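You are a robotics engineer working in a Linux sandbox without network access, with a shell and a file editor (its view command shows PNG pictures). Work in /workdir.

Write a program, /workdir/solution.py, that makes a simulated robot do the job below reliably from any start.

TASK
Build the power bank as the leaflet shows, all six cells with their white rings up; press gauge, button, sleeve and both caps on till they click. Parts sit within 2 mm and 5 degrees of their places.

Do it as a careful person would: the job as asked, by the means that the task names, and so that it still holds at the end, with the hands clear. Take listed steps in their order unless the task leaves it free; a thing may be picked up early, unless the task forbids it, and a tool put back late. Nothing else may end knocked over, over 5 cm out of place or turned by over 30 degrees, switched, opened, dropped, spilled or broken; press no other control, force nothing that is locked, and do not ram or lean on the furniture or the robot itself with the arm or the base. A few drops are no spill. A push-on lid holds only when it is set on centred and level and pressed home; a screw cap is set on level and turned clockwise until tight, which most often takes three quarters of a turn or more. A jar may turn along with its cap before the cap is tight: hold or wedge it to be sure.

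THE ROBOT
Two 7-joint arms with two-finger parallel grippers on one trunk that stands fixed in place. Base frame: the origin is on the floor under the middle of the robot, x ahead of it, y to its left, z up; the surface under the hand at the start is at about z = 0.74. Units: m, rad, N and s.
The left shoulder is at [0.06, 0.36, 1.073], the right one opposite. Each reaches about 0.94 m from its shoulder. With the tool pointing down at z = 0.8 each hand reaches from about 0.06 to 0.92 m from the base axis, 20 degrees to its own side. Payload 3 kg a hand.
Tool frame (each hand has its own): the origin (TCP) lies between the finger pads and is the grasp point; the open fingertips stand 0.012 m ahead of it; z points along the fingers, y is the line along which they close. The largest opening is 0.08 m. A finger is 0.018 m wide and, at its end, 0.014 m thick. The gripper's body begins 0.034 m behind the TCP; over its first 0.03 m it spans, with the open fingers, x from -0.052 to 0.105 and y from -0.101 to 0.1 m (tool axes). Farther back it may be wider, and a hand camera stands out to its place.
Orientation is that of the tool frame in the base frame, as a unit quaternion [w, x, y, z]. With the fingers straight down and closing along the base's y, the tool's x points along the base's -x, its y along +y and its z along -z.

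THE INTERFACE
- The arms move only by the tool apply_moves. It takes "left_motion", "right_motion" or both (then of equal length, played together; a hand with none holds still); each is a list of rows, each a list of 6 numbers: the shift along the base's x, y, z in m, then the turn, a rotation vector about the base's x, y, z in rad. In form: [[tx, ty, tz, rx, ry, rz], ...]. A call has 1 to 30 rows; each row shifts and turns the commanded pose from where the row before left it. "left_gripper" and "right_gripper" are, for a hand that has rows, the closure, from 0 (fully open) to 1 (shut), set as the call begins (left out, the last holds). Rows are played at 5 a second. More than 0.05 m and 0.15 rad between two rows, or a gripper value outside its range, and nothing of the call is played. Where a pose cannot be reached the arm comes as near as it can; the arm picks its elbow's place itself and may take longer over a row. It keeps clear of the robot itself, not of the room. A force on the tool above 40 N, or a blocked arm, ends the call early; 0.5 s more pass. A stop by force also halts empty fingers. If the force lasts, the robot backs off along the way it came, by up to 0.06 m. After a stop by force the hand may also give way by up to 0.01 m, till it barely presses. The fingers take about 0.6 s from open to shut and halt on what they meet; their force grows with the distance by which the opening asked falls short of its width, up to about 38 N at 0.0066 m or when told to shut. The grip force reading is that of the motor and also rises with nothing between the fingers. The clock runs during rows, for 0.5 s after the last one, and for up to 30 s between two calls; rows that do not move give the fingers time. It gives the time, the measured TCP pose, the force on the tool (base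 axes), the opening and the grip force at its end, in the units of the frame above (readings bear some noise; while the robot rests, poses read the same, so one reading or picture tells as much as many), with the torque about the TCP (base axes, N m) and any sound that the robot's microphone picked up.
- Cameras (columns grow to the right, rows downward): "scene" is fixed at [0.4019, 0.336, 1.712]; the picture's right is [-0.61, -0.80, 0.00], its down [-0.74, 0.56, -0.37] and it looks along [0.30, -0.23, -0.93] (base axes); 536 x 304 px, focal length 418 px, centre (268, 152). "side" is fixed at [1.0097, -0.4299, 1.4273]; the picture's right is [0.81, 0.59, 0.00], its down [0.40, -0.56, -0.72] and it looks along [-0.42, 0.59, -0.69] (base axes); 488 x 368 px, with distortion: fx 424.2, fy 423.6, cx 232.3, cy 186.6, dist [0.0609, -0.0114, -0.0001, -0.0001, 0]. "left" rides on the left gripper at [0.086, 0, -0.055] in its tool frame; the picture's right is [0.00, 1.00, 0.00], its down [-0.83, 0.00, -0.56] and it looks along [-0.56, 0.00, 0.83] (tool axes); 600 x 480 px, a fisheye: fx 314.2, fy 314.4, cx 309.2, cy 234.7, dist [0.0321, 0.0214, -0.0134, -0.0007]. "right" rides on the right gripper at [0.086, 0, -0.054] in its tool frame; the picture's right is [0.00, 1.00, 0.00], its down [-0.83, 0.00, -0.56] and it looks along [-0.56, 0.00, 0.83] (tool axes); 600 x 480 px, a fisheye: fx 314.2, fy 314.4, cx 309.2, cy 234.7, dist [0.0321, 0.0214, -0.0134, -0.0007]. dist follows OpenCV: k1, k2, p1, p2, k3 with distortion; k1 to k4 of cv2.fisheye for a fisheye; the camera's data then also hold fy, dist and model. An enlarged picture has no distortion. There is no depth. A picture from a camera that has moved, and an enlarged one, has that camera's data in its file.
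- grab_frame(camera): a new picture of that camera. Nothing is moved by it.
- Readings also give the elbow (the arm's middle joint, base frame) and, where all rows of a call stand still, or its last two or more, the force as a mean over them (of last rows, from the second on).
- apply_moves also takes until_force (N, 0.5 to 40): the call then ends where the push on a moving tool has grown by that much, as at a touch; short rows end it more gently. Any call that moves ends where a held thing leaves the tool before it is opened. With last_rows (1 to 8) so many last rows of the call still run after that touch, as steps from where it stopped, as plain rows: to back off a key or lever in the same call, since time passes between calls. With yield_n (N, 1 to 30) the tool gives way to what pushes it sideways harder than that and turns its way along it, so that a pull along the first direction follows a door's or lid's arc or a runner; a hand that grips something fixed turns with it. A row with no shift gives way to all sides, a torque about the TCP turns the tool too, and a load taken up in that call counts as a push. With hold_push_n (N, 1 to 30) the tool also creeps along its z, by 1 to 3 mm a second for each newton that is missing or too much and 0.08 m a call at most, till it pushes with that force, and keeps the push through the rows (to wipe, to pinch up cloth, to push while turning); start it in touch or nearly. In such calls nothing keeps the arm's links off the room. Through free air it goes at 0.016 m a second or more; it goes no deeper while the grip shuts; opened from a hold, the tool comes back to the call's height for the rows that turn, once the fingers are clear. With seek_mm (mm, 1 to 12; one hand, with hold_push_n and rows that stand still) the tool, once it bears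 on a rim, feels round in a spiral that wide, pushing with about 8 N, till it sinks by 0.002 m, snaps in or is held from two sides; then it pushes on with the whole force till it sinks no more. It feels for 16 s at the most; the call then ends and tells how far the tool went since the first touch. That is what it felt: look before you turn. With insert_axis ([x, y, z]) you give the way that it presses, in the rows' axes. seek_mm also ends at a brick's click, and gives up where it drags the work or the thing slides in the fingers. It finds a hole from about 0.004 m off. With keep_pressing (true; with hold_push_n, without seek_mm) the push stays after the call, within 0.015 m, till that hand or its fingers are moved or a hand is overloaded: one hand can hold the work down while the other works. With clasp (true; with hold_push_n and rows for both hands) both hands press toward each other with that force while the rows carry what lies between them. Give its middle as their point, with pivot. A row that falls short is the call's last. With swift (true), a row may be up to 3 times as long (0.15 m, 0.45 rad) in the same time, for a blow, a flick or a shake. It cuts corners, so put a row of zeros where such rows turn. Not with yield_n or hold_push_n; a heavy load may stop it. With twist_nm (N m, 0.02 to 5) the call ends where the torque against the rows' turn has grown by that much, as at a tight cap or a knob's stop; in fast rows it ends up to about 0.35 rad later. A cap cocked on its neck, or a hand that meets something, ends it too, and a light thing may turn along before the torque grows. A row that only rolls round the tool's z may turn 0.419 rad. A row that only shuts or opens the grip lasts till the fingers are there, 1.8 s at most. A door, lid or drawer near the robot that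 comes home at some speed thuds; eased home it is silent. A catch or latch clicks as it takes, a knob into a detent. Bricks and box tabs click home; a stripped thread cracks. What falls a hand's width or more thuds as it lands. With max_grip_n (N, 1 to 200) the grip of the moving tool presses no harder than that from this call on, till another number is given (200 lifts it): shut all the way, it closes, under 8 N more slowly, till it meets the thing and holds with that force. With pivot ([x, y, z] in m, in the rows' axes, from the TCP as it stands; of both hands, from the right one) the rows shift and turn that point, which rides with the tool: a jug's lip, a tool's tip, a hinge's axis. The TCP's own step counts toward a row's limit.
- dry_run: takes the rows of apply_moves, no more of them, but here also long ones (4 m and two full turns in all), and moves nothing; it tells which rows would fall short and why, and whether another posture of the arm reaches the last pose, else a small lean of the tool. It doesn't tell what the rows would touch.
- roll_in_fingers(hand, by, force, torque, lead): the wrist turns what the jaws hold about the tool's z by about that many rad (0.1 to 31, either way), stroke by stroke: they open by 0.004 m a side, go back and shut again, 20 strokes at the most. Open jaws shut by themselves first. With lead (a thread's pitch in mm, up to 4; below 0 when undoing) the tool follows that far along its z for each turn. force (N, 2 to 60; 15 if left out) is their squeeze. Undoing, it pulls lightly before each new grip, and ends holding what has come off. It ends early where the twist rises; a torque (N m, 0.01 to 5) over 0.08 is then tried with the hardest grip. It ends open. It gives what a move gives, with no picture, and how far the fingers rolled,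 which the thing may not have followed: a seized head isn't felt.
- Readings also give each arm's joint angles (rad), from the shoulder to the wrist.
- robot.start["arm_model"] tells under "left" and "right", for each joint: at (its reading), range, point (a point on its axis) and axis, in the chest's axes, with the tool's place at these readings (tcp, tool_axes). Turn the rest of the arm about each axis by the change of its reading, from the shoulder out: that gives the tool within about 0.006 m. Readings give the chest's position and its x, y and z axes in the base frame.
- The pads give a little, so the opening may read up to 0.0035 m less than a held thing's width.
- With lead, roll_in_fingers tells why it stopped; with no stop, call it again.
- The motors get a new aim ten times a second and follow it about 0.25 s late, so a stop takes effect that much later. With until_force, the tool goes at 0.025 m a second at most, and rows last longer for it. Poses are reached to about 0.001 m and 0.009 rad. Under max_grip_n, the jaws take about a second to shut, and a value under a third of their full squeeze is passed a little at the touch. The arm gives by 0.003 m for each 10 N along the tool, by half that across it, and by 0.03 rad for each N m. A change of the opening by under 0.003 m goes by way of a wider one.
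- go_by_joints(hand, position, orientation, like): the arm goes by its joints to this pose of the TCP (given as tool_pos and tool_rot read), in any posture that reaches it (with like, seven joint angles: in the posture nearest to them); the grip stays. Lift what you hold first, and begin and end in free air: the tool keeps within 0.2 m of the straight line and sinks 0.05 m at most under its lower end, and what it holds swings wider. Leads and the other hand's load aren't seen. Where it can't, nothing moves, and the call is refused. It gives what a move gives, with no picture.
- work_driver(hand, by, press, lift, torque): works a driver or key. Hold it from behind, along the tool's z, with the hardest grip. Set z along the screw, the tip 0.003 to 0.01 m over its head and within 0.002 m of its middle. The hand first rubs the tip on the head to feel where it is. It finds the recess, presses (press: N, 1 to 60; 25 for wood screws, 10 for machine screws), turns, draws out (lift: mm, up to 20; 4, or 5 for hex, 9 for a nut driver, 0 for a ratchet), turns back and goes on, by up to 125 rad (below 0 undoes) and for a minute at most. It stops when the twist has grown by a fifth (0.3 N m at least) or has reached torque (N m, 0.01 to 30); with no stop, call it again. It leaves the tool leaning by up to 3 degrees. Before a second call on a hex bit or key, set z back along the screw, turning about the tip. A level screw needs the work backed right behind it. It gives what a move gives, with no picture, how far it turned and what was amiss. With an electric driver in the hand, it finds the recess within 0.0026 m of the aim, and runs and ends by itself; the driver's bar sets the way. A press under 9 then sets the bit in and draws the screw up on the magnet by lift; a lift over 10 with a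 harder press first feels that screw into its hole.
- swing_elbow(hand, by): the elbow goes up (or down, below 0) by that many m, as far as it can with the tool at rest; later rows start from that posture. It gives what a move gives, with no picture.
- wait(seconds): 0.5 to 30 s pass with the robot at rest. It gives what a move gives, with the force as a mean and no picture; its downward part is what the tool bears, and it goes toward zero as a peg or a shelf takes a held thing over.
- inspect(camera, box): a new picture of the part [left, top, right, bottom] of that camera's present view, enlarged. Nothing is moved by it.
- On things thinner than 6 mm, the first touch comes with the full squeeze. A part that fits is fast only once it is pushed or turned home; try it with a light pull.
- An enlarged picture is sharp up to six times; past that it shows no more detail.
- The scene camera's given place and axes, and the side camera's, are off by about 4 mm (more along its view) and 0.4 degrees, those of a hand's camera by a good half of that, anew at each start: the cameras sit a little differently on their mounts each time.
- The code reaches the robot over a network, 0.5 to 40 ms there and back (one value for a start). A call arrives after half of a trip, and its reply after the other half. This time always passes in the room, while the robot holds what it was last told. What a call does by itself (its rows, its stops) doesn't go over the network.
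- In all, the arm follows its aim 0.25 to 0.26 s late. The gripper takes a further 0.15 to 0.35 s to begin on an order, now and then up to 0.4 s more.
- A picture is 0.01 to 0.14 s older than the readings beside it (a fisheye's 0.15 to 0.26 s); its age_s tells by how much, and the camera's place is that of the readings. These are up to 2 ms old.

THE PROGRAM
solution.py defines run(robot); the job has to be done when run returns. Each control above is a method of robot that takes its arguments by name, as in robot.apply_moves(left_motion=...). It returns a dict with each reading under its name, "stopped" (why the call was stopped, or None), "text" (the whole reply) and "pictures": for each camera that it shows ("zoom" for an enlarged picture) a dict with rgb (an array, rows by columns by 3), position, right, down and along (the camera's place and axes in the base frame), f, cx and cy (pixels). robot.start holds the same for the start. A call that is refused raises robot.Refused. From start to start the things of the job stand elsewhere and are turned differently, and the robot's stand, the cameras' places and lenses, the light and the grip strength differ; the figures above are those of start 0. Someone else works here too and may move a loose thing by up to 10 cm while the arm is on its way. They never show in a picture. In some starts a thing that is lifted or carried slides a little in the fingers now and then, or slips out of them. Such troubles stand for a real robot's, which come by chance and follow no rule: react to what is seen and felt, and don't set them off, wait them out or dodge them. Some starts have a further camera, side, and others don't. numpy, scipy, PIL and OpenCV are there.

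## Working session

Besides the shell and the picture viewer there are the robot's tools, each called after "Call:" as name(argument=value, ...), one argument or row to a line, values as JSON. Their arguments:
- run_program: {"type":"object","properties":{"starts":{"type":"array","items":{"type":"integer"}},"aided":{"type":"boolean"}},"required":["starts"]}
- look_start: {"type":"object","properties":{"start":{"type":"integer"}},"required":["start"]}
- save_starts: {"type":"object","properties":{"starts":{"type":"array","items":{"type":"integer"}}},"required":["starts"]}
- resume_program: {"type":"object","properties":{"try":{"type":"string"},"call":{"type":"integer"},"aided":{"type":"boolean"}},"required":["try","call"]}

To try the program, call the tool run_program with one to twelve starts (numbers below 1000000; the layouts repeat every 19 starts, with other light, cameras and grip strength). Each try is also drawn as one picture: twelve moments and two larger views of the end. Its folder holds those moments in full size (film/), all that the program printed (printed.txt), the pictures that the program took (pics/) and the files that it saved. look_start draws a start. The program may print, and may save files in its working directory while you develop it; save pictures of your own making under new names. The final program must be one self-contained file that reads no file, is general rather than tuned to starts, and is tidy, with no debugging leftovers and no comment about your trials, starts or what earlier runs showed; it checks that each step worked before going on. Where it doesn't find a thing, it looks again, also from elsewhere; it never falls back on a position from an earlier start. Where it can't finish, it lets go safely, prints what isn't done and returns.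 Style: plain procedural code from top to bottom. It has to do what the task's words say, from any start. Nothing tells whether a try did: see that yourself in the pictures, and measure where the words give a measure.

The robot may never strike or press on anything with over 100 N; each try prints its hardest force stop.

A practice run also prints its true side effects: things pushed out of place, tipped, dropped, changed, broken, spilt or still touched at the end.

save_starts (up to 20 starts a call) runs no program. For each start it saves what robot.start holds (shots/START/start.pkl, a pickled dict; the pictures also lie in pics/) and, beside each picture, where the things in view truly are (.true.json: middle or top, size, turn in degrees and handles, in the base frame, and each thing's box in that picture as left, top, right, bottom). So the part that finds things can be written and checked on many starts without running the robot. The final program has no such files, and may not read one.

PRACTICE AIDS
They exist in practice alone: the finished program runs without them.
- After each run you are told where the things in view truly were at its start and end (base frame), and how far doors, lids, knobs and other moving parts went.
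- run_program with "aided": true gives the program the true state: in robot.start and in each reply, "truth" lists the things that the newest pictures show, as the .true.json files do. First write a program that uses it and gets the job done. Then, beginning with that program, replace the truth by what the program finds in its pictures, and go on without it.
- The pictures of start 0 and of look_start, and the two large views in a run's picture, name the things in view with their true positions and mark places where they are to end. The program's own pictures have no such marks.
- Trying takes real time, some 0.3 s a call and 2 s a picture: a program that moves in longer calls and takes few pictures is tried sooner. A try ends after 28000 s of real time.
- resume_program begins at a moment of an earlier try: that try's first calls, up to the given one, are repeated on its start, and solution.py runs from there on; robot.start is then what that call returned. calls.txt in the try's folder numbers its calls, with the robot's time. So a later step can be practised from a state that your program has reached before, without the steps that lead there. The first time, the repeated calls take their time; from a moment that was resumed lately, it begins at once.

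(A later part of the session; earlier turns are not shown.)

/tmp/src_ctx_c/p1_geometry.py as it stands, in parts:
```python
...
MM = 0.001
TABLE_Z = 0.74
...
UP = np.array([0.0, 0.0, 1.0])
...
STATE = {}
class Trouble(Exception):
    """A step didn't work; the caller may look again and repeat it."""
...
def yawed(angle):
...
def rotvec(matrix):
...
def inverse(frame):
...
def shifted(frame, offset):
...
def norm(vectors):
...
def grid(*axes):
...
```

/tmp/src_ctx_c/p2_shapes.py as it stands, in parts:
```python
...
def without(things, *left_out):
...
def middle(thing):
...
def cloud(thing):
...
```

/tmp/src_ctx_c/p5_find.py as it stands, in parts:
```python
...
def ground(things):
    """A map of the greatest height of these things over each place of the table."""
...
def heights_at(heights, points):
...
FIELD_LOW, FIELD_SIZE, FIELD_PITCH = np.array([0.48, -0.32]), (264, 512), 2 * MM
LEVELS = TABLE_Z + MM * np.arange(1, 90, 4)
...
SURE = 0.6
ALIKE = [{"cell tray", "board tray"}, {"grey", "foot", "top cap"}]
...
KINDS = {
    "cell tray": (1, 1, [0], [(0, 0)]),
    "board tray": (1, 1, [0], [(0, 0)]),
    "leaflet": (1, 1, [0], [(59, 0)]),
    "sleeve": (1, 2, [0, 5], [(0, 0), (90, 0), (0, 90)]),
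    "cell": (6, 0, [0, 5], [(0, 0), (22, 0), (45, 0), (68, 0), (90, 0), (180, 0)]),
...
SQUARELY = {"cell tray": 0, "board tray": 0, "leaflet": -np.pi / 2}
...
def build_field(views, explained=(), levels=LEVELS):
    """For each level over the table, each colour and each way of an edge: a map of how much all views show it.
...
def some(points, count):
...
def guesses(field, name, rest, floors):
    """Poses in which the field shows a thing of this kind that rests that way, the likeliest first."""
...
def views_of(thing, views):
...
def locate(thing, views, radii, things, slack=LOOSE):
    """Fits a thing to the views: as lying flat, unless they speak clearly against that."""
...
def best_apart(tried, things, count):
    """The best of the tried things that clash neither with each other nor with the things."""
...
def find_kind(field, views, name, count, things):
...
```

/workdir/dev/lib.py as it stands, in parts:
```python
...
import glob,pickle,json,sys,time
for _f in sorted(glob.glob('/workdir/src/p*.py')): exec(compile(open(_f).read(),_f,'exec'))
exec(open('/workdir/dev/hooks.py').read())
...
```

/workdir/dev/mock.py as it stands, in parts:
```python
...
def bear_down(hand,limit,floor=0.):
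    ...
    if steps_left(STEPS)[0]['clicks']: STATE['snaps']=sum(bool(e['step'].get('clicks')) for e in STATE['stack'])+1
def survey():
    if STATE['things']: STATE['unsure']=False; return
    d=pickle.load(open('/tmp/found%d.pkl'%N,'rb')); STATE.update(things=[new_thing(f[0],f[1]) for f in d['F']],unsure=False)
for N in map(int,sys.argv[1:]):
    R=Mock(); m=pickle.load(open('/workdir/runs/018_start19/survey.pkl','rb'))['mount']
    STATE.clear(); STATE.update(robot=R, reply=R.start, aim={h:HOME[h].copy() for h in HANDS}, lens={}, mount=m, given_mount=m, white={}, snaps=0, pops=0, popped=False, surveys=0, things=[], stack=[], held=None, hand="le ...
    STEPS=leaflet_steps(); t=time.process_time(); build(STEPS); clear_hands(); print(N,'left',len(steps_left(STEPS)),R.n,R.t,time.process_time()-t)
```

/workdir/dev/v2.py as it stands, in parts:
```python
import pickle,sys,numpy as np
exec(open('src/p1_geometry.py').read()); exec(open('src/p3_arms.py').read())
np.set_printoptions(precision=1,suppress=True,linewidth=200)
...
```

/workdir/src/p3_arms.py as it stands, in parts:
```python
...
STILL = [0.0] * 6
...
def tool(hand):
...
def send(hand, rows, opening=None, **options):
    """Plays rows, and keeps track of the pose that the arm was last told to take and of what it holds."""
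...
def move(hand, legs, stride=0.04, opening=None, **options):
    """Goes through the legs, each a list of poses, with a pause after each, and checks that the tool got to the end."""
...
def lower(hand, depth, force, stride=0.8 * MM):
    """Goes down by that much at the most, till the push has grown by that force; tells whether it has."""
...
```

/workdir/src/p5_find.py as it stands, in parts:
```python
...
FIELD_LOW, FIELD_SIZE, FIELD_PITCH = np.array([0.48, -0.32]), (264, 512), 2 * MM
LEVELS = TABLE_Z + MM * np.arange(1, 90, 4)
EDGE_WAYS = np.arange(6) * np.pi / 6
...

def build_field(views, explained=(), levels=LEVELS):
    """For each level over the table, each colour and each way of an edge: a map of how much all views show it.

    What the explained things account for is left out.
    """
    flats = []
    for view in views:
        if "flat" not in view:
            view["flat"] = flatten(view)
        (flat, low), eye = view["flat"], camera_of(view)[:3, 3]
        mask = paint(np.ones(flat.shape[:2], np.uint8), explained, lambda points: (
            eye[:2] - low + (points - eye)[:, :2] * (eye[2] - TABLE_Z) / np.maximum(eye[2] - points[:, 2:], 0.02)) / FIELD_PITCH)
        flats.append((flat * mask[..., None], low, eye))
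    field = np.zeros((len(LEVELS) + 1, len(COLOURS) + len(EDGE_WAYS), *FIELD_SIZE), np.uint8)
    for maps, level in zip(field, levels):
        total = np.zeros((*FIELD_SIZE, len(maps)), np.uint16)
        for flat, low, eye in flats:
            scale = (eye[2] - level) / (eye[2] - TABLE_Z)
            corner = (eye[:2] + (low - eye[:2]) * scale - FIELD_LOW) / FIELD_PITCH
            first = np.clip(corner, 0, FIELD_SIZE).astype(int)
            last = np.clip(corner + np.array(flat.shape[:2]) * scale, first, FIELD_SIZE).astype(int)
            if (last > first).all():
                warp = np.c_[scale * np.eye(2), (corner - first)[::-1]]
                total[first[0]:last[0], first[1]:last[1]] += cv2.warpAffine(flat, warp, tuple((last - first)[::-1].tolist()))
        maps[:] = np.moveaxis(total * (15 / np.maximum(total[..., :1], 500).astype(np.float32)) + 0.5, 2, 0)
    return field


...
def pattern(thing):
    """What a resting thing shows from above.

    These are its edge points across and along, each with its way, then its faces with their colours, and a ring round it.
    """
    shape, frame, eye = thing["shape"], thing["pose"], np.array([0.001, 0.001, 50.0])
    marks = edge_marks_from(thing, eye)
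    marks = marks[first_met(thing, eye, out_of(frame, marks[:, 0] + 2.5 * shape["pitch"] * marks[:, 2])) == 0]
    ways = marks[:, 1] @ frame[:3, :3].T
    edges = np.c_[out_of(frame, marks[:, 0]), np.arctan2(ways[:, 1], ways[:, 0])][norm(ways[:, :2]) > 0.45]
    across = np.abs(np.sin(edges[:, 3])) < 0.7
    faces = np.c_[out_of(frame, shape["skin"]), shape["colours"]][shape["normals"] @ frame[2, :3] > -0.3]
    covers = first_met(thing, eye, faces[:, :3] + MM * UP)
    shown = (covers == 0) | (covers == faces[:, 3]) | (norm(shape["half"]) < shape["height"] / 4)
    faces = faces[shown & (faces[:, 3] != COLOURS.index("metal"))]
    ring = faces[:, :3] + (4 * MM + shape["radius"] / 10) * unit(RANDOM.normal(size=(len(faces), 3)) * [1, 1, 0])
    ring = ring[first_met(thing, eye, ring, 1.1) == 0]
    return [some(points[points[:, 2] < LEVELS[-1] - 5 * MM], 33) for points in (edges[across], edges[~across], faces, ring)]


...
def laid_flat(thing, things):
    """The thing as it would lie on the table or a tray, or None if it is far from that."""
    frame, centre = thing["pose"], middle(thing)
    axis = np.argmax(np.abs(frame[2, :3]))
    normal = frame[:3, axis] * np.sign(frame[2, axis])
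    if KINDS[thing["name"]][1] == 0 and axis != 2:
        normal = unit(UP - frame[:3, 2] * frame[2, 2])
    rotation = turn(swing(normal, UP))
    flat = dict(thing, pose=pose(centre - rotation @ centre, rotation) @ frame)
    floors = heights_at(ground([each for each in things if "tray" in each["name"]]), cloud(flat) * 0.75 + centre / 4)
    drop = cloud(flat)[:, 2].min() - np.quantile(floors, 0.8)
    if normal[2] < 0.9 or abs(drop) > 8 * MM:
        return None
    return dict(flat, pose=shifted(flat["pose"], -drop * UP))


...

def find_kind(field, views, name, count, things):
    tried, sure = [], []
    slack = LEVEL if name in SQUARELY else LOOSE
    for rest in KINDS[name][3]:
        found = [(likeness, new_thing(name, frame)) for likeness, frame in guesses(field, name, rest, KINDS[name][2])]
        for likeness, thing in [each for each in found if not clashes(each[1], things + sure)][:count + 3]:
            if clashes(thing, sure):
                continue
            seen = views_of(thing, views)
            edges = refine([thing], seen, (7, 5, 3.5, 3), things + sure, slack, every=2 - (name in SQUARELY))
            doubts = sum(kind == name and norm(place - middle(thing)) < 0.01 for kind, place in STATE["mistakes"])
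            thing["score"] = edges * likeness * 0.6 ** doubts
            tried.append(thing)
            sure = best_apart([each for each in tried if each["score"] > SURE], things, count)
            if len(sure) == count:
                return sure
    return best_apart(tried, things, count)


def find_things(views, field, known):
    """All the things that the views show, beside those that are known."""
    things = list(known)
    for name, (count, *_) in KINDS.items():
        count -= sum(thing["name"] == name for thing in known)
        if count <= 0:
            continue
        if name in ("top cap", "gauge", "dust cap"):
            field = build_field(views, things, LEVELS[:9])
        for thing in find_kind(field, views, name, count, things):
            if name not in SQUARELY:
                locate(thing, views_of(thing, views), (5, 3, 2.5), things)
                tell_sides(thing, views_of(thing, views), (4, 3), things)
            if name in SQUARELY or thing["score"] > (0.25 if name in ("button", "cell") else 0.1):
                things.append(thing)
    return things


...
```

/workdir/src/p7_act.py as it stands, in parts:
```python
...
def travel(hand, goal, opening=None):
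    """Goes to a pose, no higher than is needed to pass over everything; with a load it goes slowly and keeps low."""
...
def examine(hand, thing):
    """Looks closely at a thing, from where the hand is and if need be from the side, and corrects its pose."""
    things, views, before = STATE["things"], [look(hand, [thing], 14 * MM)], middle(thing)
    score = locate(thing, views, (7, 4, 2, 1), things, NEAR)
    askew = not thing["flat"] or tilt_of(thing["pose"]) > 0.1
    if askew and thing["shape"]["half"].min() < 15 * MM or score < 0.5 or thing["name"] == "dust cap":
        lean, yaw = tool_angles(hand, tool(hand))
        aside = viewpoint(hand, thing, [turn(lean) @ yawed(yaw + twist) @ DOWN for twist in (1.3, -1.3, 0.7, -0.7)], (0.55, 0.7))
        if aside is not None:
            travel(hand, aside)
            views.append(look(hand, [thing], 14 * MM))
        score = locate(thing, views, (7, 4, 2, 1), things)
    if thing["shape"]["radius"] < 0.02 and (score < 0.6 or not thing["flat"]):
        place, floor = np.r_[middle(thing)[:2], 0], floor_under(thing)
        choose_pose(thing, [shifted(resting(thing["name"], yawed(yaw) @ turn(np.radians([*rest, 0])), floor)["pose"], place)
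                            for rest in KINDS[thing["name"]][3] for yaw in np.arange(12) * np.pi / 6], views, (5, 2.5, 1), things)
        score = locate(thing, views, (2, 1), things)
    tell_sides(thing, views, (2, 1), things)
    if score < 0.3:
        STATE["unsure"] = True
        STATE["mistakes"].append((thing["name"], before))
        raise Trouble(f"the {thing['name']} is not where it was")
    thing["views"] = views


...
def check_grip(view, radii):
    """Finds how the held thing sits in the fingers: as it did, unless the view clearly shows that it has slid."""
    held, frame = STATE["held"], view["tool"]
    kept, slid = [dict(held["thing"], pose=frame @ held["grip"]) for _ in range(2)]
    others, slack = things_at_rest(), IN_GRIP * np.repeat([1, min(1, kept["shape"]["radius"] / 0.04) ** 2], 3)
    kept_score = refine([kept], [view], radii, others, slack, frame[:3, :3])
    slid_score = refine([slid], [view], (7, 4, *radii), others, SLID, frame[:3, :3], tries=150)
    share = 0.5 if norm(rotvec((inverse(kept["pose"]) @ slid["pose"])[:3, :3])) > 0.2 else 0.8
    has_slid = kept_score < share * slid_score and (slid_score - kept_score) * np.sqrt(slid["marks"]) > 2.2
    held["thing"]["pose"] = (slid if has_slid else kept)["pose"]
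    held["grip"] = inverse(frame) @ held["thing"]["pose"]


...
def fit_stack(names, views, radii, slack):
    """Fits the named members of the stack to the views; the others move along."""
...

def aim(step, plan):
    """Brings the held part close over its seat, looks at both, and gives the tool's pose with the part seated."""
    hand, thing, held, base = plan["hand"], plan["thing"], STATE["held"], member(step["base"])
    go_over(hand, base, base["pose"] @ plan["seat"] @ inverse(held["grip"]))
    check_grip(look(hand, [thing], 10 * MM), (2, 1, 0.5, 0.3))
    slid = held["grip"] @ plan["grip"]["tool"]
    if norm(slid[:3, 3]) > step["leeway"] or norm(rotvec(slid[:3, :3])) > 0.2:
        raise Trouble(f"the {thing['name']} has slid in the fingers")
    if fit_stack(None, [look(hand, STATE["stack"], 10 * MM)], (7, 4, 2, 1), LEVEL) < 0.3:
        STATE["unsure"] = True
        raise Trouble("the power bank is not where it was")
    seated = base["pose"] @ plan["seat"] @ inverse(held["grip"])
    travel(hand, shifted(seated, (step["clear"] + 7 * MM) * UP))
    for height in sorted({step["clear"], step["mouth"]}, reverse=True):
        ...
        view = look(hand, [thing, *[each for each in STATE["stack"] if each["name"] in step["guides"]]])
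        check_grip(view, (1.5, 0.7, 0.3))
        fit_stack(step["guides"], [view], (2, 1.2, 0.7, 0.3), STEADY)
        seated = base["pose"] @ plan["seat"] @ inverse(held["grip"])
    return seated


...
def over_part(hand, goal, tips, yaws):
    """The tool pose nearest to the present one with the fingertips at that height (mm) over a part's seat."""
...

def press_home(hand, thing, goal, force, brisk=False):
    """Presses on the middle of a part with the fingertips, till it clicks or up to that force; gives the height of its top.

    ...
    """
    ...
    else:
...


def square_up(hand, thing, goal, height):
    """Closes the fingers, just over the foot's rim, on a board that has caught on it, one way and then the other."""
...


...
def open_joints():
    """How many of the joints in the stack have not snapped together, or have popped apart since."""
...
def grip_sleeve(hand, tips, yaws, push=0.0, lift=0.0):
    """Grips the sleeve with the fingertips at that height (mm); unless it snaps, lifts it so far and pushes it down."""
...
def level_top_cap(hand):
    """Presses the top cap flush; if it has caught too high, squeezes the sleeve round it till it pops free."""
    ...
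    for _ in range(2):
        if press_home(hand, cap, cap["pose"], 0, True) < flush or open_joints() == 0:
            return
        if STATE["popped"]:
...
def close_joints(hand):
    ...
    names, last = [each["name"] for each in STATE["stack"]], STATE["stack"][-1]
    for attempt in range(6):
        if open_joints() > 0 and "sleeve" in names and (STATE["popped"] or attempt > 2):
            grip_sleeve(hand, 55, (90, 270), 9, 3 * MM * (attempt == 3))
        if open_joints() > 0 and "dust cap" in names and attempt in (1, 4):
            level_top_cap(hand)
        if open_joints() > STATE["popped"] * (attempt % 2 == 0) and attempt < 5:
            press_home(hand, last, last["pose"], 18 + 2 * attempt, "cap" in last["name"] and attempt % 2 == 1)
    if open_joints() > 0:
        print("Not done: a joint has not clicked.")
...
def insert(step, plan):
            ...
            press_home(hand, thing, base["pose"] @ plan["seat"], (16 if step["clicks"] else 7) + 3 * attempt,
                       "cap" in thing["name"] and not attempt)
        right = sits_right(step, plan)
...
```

View /workdir/pics/m.png

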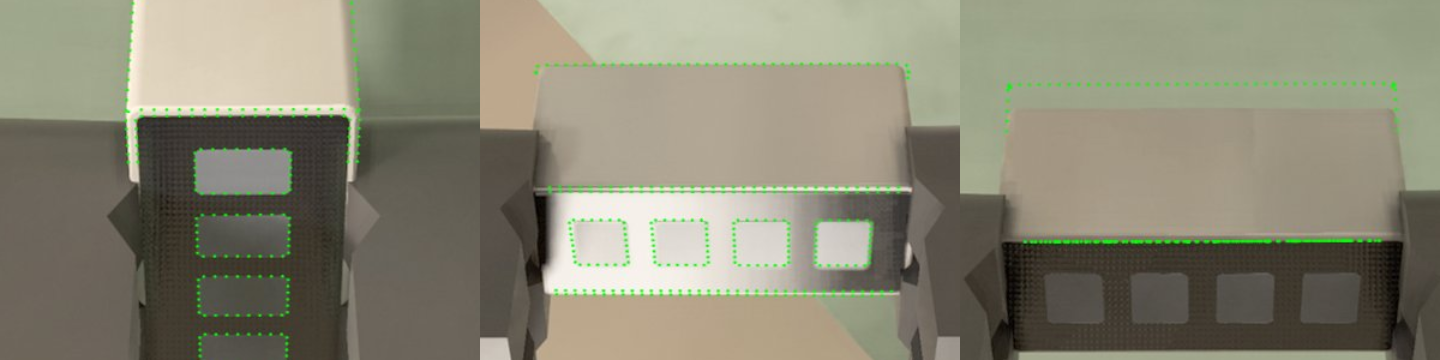

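```bash
cd /workdir && cat > dev/ed.py <<'EOF'
def sub(path, old, new):
    path='/workdir/src/'+{'3':'p3_arms','4':'p4_fit','5':'p5_find','6':'p6_plan','7':'p7_act','8':'p8_run','2':'p2_shapes','1':'p1_geometry'}[path]+'.py'
    s = open(path).read()
    assert s.count(old) == 1, (path, s.count(old), old[:60])
    open(path, 'w').write(s.replace(old, new))
EOF
python3 - <<'EOF'
exec(open('/workdir/dev/ed.py').read())
sub('5','LEVELS = TABLE_Z + MM * np.arange(1, 90, 4)','LEVELS = TABLE_Z + MM * np.arange(1, 114, 4)')
sub('5','def build_field(views, explained=(), levels=LEVELS):','def build_field(views, explained=(), levels=LEVELS[:23]):')
sub('5','some(points[points[:, 2] < LEVELS[-1] - 5 * MM], 33)','some(points[points[:, 2] < TABLE_Z + 0.084], 33)')
sub('5','if normal[2] < 0.9 or abs(drop) > 8 * MM:','if normal[2] < 0.9 or drop > 8 * MM:')
sub('5','def find_kind(field, views, name, count, things):\n','def find_kind(field, views, name, count, things, floors):\n')
sub('5','guesses(field, name, rest, KINDS[name][2])]','guesses(field, name, rest, floors)]')
sub('5','''def find_things(views, field, known):
    """All the things that the views show, beside those that are known."""
    things = list(known)
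    for name, (count, *_) in KINDS.items():
''','''def find_on_stack(views, name, things):
    """The part of this kind that the views show best on top of the stack, in a list."""
    foot = STATE["stack"][0]
    heights = heights_at(ground(STATE["stack"]), 0.8 * cloud(foot) + 0.2 * middle(foot))
    floors = np.unique(np.round((np.quantile(heights, [0.15, 0.6, 1]) - TABLE_Z) / (2 * MM))) * 2
    field = build_field(views_of(foot, views), without(things, *STATE["stack"]), LEVELS)
    places = grid(*map(np.arange, FIELD_SIZE)).reshape(*FIELD_SIZE, 2) * FIELD_PITCH + FIELD_LOW
    field *= norm(places - middle(foot)[:2]) < 0.08
    return find_kind(field, views, name, 1, [each for each in things if each["name"] not in ALIKE[1]], floors)


def find_things(views, field, known):
    """All the things that the views show, beside those that are known."""
    things = list(known)
    for name, (count, _, floors, _) in KINDS.items():
''')
sub('5','''        for thing in find_kind(field, views, name, count, things):
''','''        found = find_kind(field, views, name, count, things, floors)
        if name in STATE["strays"] and sum(thing["score"] > SURE for thing in found) < count:
            found = best_apart(found + find_on_stack(views, name, things), [], count)
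        for thing in found:
''')
sub('5','''def survey():
''','''def survey():
    """Finds all things anew. Those that were last known over the stack, or near that, may have landed on it."""
    STATE["strays"] |= {thing["name"] for foot in STATE["stack"][:1] for thing in without(STATE["things"], *STATE["stack"])
                        if norm((middle(thing) - middle(foot))[:2]) < 0.15 and cloud(thing)[:, 2].min() > foot["pose"][2, 3] + 3 * MM
                        and thing["name"] not in SQUARELY}
''')
sub('3','hand="left", unsure=True, mistakes=[], failures=[])','hand="left", unsure=True, mistakes=[], failures=[], strays=set())')
sub('7','score = locate(thing, views, (2, 1), things)','score = locate(thing, views, (4, 2, 1), things)')
sub('7','''    share = 0.5 if norm(rotvec((inverse(kept["pose"]) @ slid["pose"])[:3, :3])) > 0.2 else 0.8
''','''    swung = norm(rotvec((inverse(kept["pose"]) @ slid["pose"])[:3, :3]))
    share = 0.8 if swung < 0.2 else 0.5 if swung < 0.35 or kept["shape"]["radius"] > 0.02 else 0.0
''')
sub('7','''    slid = held["grip"] @ plan["grip"]["tool"]
    if norm(slid[:3, 3]) > step["leeway"] or norm(rotvec(slid[:3, :3])) > 0.2:
        raise Trouble(f"the {thing['name']} has slid in the fingers")
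    if fit_stack(''','''    check_leeway(step, plan)
    if fit_stack(''')
sub('7','''        check_grip(view, (1.5, 0.7, 0.3))
''','''        check_grip(view, (1.5, 0.7, 0.3))
        check_leeway(step, plan)
''')
sub('7','''def aim(step, plan):''','''def check_leeway(step, plan):
    slid = STATE["held"]["grip"] @ plan["grip"]["tool"]
    if norm(slid[:3, 3]) > step["leeway"] or norm(rotvec(slid[:3, :3])) > 0.2:
        raise Trouble(f"the {step['name']} has slid in the fingers")


def aim(step, plan):''')
s=open('/workdir/src/p7_act.py').read()
a = s.index('def press_home('); b = s.index('def square_up(')
s = s[:a] + '''def press_home(hand, thing, goal, force, taps=0):
    """Presses on the middle of a part with the fingertips till it clicks, and gives the height of its top.

    First come so many taps, which suit a cap, since under a slow push it may catch before it is flush; then a slow
    push up to that force.
    """
    frame, snaps = over_part(hand, goal, thing["shape"]["height"] / MM, (90, 270)), STATE["snaps"]
    travel(hand, shifted(frame, 0.012 * UP))
    send(hand, [STILL] * 5, opening=0.035 if thing["name"] in ("grey", "red", "blue", "sleeve") else 0.0)
    for number in range(taps):
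        if number and STATE["snaps"] == snaps:
            aside = yawed(2.4 * number)[0] * 2 * MM + 0.012 * UP
            send(hand, [[*(frame[:3, 3] + aside - STATE["aim"][hand][:3, 3]), 0, 0, 0], STILL])
        if STATE["snaps"] == snaps:
            under = frame[:3, 3] - (4.5 + 0.25 * number) * MM * UP
            send(hand, [[*(under - tool(hand)[:3, 3]), 0, 0, 0], STILL, STILL])
    if not taps:
        lower(hand, 0.015, 3, 1.5 * MM)
    height = tool(hand)[2, 3]
    if STATE["snaps"] == snaps and height < frame[2, 3] + 7 * MM:
        bear_down(hand, force, frame[2, 3] - 3 * MM)
    move(hand, [[shifted(frame, 0.02 * UP)]], 0.01)
    return height - 12 * MM


''' + s[b:]
open('/workdir/src/p7_act.py','w').write(s)
sub('7','if press_home(hand, cap, cap["pose"], 0, True) < flush','if press_home(hand, cap, cap["pose"], 0, 1) < flush')
sub('7','''    press_home(hand, cap, cap["pose"], 0, True)
''','''    press_home(hand, cap, cap["pose"], 0, 1)
''')
sub('7','''    for attempt in range(6):
        if open_joints() > 0 and "sleeve" in names and (STATE["popped"] or attempt > 2):
            grip_sleeve(hand, 55, (90, 270), 9, 3 * MM * (attempt == 3))
        if open_joints() > 0 and "dust cap" in names and attempt in (1, 4):
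            level_top_cap(hand)
        if open_joints() > STATE["popped"] * (attempt % 2 == 0) and attempt < 5:
            press_home(hand, last, last["pose"], 18 + 2 * attempt, "cap" in last["name"] and attempt % 2 == 1)
''','''    for attempt in range(9):
        if open_joints() > 0 and "sleeve" in names and (STATE["popped"] or attempt > 2):
            grip_sleeve(hand, 55, (90, 270), 9, 3 * MM * (attempt % 4 == 3))
        if open_joints() > 0 and "dust cap" in names and attempt in (1, 5):
            level_top_cap(hand)
        if open_joints() > STATE["popped"] * (attempt % 2 == 0) and attempt < 7:
            press_home(hand, last, last["pose"], 18 + attempt, 10 * ("cap" in last["name"] and attempt % 3 > 0))
''')
sub('7','''                       "cap" in thing["name"] and not attempt)''','''                       10 * ("cap" in thing["name"] and not attempt))''')
EOF
sed -i 's/mistakes=\[\], failures=\[\])/mistakes=[], failures=[], strays=set())/' dev/mock.py; ./build.sh; cat dev/lib.py | head -40; sed -n 1,5p runs/031_start78/calls.txt; ls runs/031_start78/pics | awk -F_ '$1>=185 && $1<=240' | grep png | tr '\n' ' '; ls runs/031_start78/*.pkl
```

```text
import os; os.environ["OPENBLAS_NUM_THREADS"]="1"
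import glob,pickle,json,sys,time
for _f in sorted(glob.glob('/workdir/src/p*.py')): exec(compile(open(_f).read(),_f,'exec'))
exec(open('/workdir/dev/hooks.py').read())
sys.path.insert(0,'/workdir/dev'); from mont import mont
def load_survey(path):
    d=pickle.load(open(path,'rb'))
    STATE.update(shift={h:np.zeros(3) for h in HANDS},mount={h:d['mount'][h].copy() for h in HANDS},given_mount=d['mount'])
    return d
def load_view(f):
    m=json.load(open(f[:-4]+'.json')); T=pose(m['tp'],np.array(m['tR'])); C=camera_frame(m); h=m['hand']
    if 'mount' not in STATE: STATE.update(shift={h:np.zeros(3) for h in HANDS},mount={},given_mount={})
    if h not in STATE['mount']: STATE['mount'][h]=STATE['given_mount'][h]=inverse(T)@C
    return dict(rgb=np.ascontiguousarray(cv2.imread(f)[:,:,::-1]),f=m['f'],centre=np.array([m['cx'],m['cy']]),hand=h,gap=m['gap'],tool=C@inverse(STATE['given_mount'][h]))
def load_pkl(f):
    d=pickle.load(open(f,'rb')); STATE.update(mount=d["mount"],given_mount=d["given"],white={h:np.array([.1,.02,-.12]) for h in HANDS})
    return d['view'],[new_thing(n,P) for n,P in d['poses']]
def show(ims,cols,size):
    for i,im in enumerate(ims): cv2.imwrite('/tmp/i%d.png'%i,im)
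    os.system('python3 /workdir/dev/mont.py %d %d '%(cols,size)+' '.join('/tmp/i%d.png'%i for i in range(len(ims))))
def survey_of(s):
    f=(glob.glob('/workdir/runs/018_start%d/survey.pkl'%(s+19))+glob.glob('/workdir/runs/016_start%d/survey.pkl'%s))[0]
    d=pickle.load(open(f,'rb')); STATE.update(mount={h:d['mount'][h].copy() for h in HANDS},given_mount=d.get("given",d["mount"]),white={},mistakes=[])
    return [v for v in d['V'] if not v.get('cal')],d['truth']
def load_state(run,n):
    S,no=pickle.load(open('/workdir/runs/%s/state%d.pkl'%(run,n),'rb')); STATE.clear(); STATE.update(S)
    for t in STATE['things']+STATE['stack']: t['shape']=new_thing(t['name'],None)['shape']
    return no
1 1.8 s apply_moves
2 1.8 s inspect
3 1.8 s inspect
4 5.3 s apply_moves
5 5.3 s inspect
189_zoom.png 192_zoom.png 196_zoom.png 200_zoom.png 214_zoom.png 215_zoom.png 217_zoom.png 218_zoom.png 220_zoom.png 221_zoom.png 226_zoom.png 227_zoom.png 229_zoom.png 230_zoom.png 232_zoom.png 233_zoom.png 235_zoom.png 236_zoom.png 238_zoom.png 239_zoom.png runs/031_start78/state103.pkl
runs/031_start78/state129.pkl
runs/031_start78/state167.pkl
runs/031_start78/state224.pkl
runs/031_start78/state266.pkl
runs/031_start78/state305.pkl
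runs/031_start78/state347.pkl
runs/031_start78/state389.pkl
runs/031_start78/state428.pkl
runs/031_start78/state45.pkl
```

```bash
cd /workdir && ls src dev runs | head -120 && wc -l src/* solution.py && cat build.sh
```

```text
dev:
b1.py
c1.py
c9.py
d2.py
d3.py
d4.py
d5.py
dims.py
e1.py
e10.py
e11.py
e12.py
e13.py
e14.py
e2.py
e3.py
e4.py
e5.py
e6.py
e7.py
e8.py
e9.py
ed.py
f1.py
f2.py
f3.py
f4.py
f5.py
f6.py
g1.py
g2.py
g3.py
g4.py
g5.py
g6.py
h1.py
h2.py
hooks.py
k1.py
lay.py
lg.sh
lib.py
m1.py
m2.py
meas.py
mock.py
mont.py
mounts.pkl
moved.py
mv.sh
mz.sh
o1.py
opt.py
pf.py
pr.py
s1.py
t1.py
t2.py
t3.py
t4.py
t5.py
t6.py
t7.py
trace.py
v1.py
v2.py
x1.py
x2.py
x3.py
x4.py
x5.py
x6.py
x7.py
x8.py
xlib.py

runs:
002_start2
003_start2
004_start2
004_start21
005_start2
006_start2
007_start0
007_start1
007_start13
007_start2
007_start3
007_start4
007_start5
007_start6
007_start7
007_start9
008_start0
008_start13
009_start2
010_start0
010_start1
010_start2
010_start7
011_start2
012_start2
013_start18
014_start18
015_start18
016_start10
016_start11
016_start12
016_start14
016_start15
016_start16
016_start17
016_start18
016_start8
016_start9
017_start12
017_start18
017_start3
018_start19
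   101 src/p1_geometry.py
   203 src/p2_shapes.py
   250 src/p3_arms.py
   261 src/p4_fit.py
   417 src/p5_find.py
   332 src/p6_plan.py
   428 src/p7_act.py
   158 src/p8_run.py
  2150 solution.py
  4300 total
#!/bin/sh
cd /workdir; cat src/p*.py "$@" > solution.py; python3 -m py_compile solution.py
```

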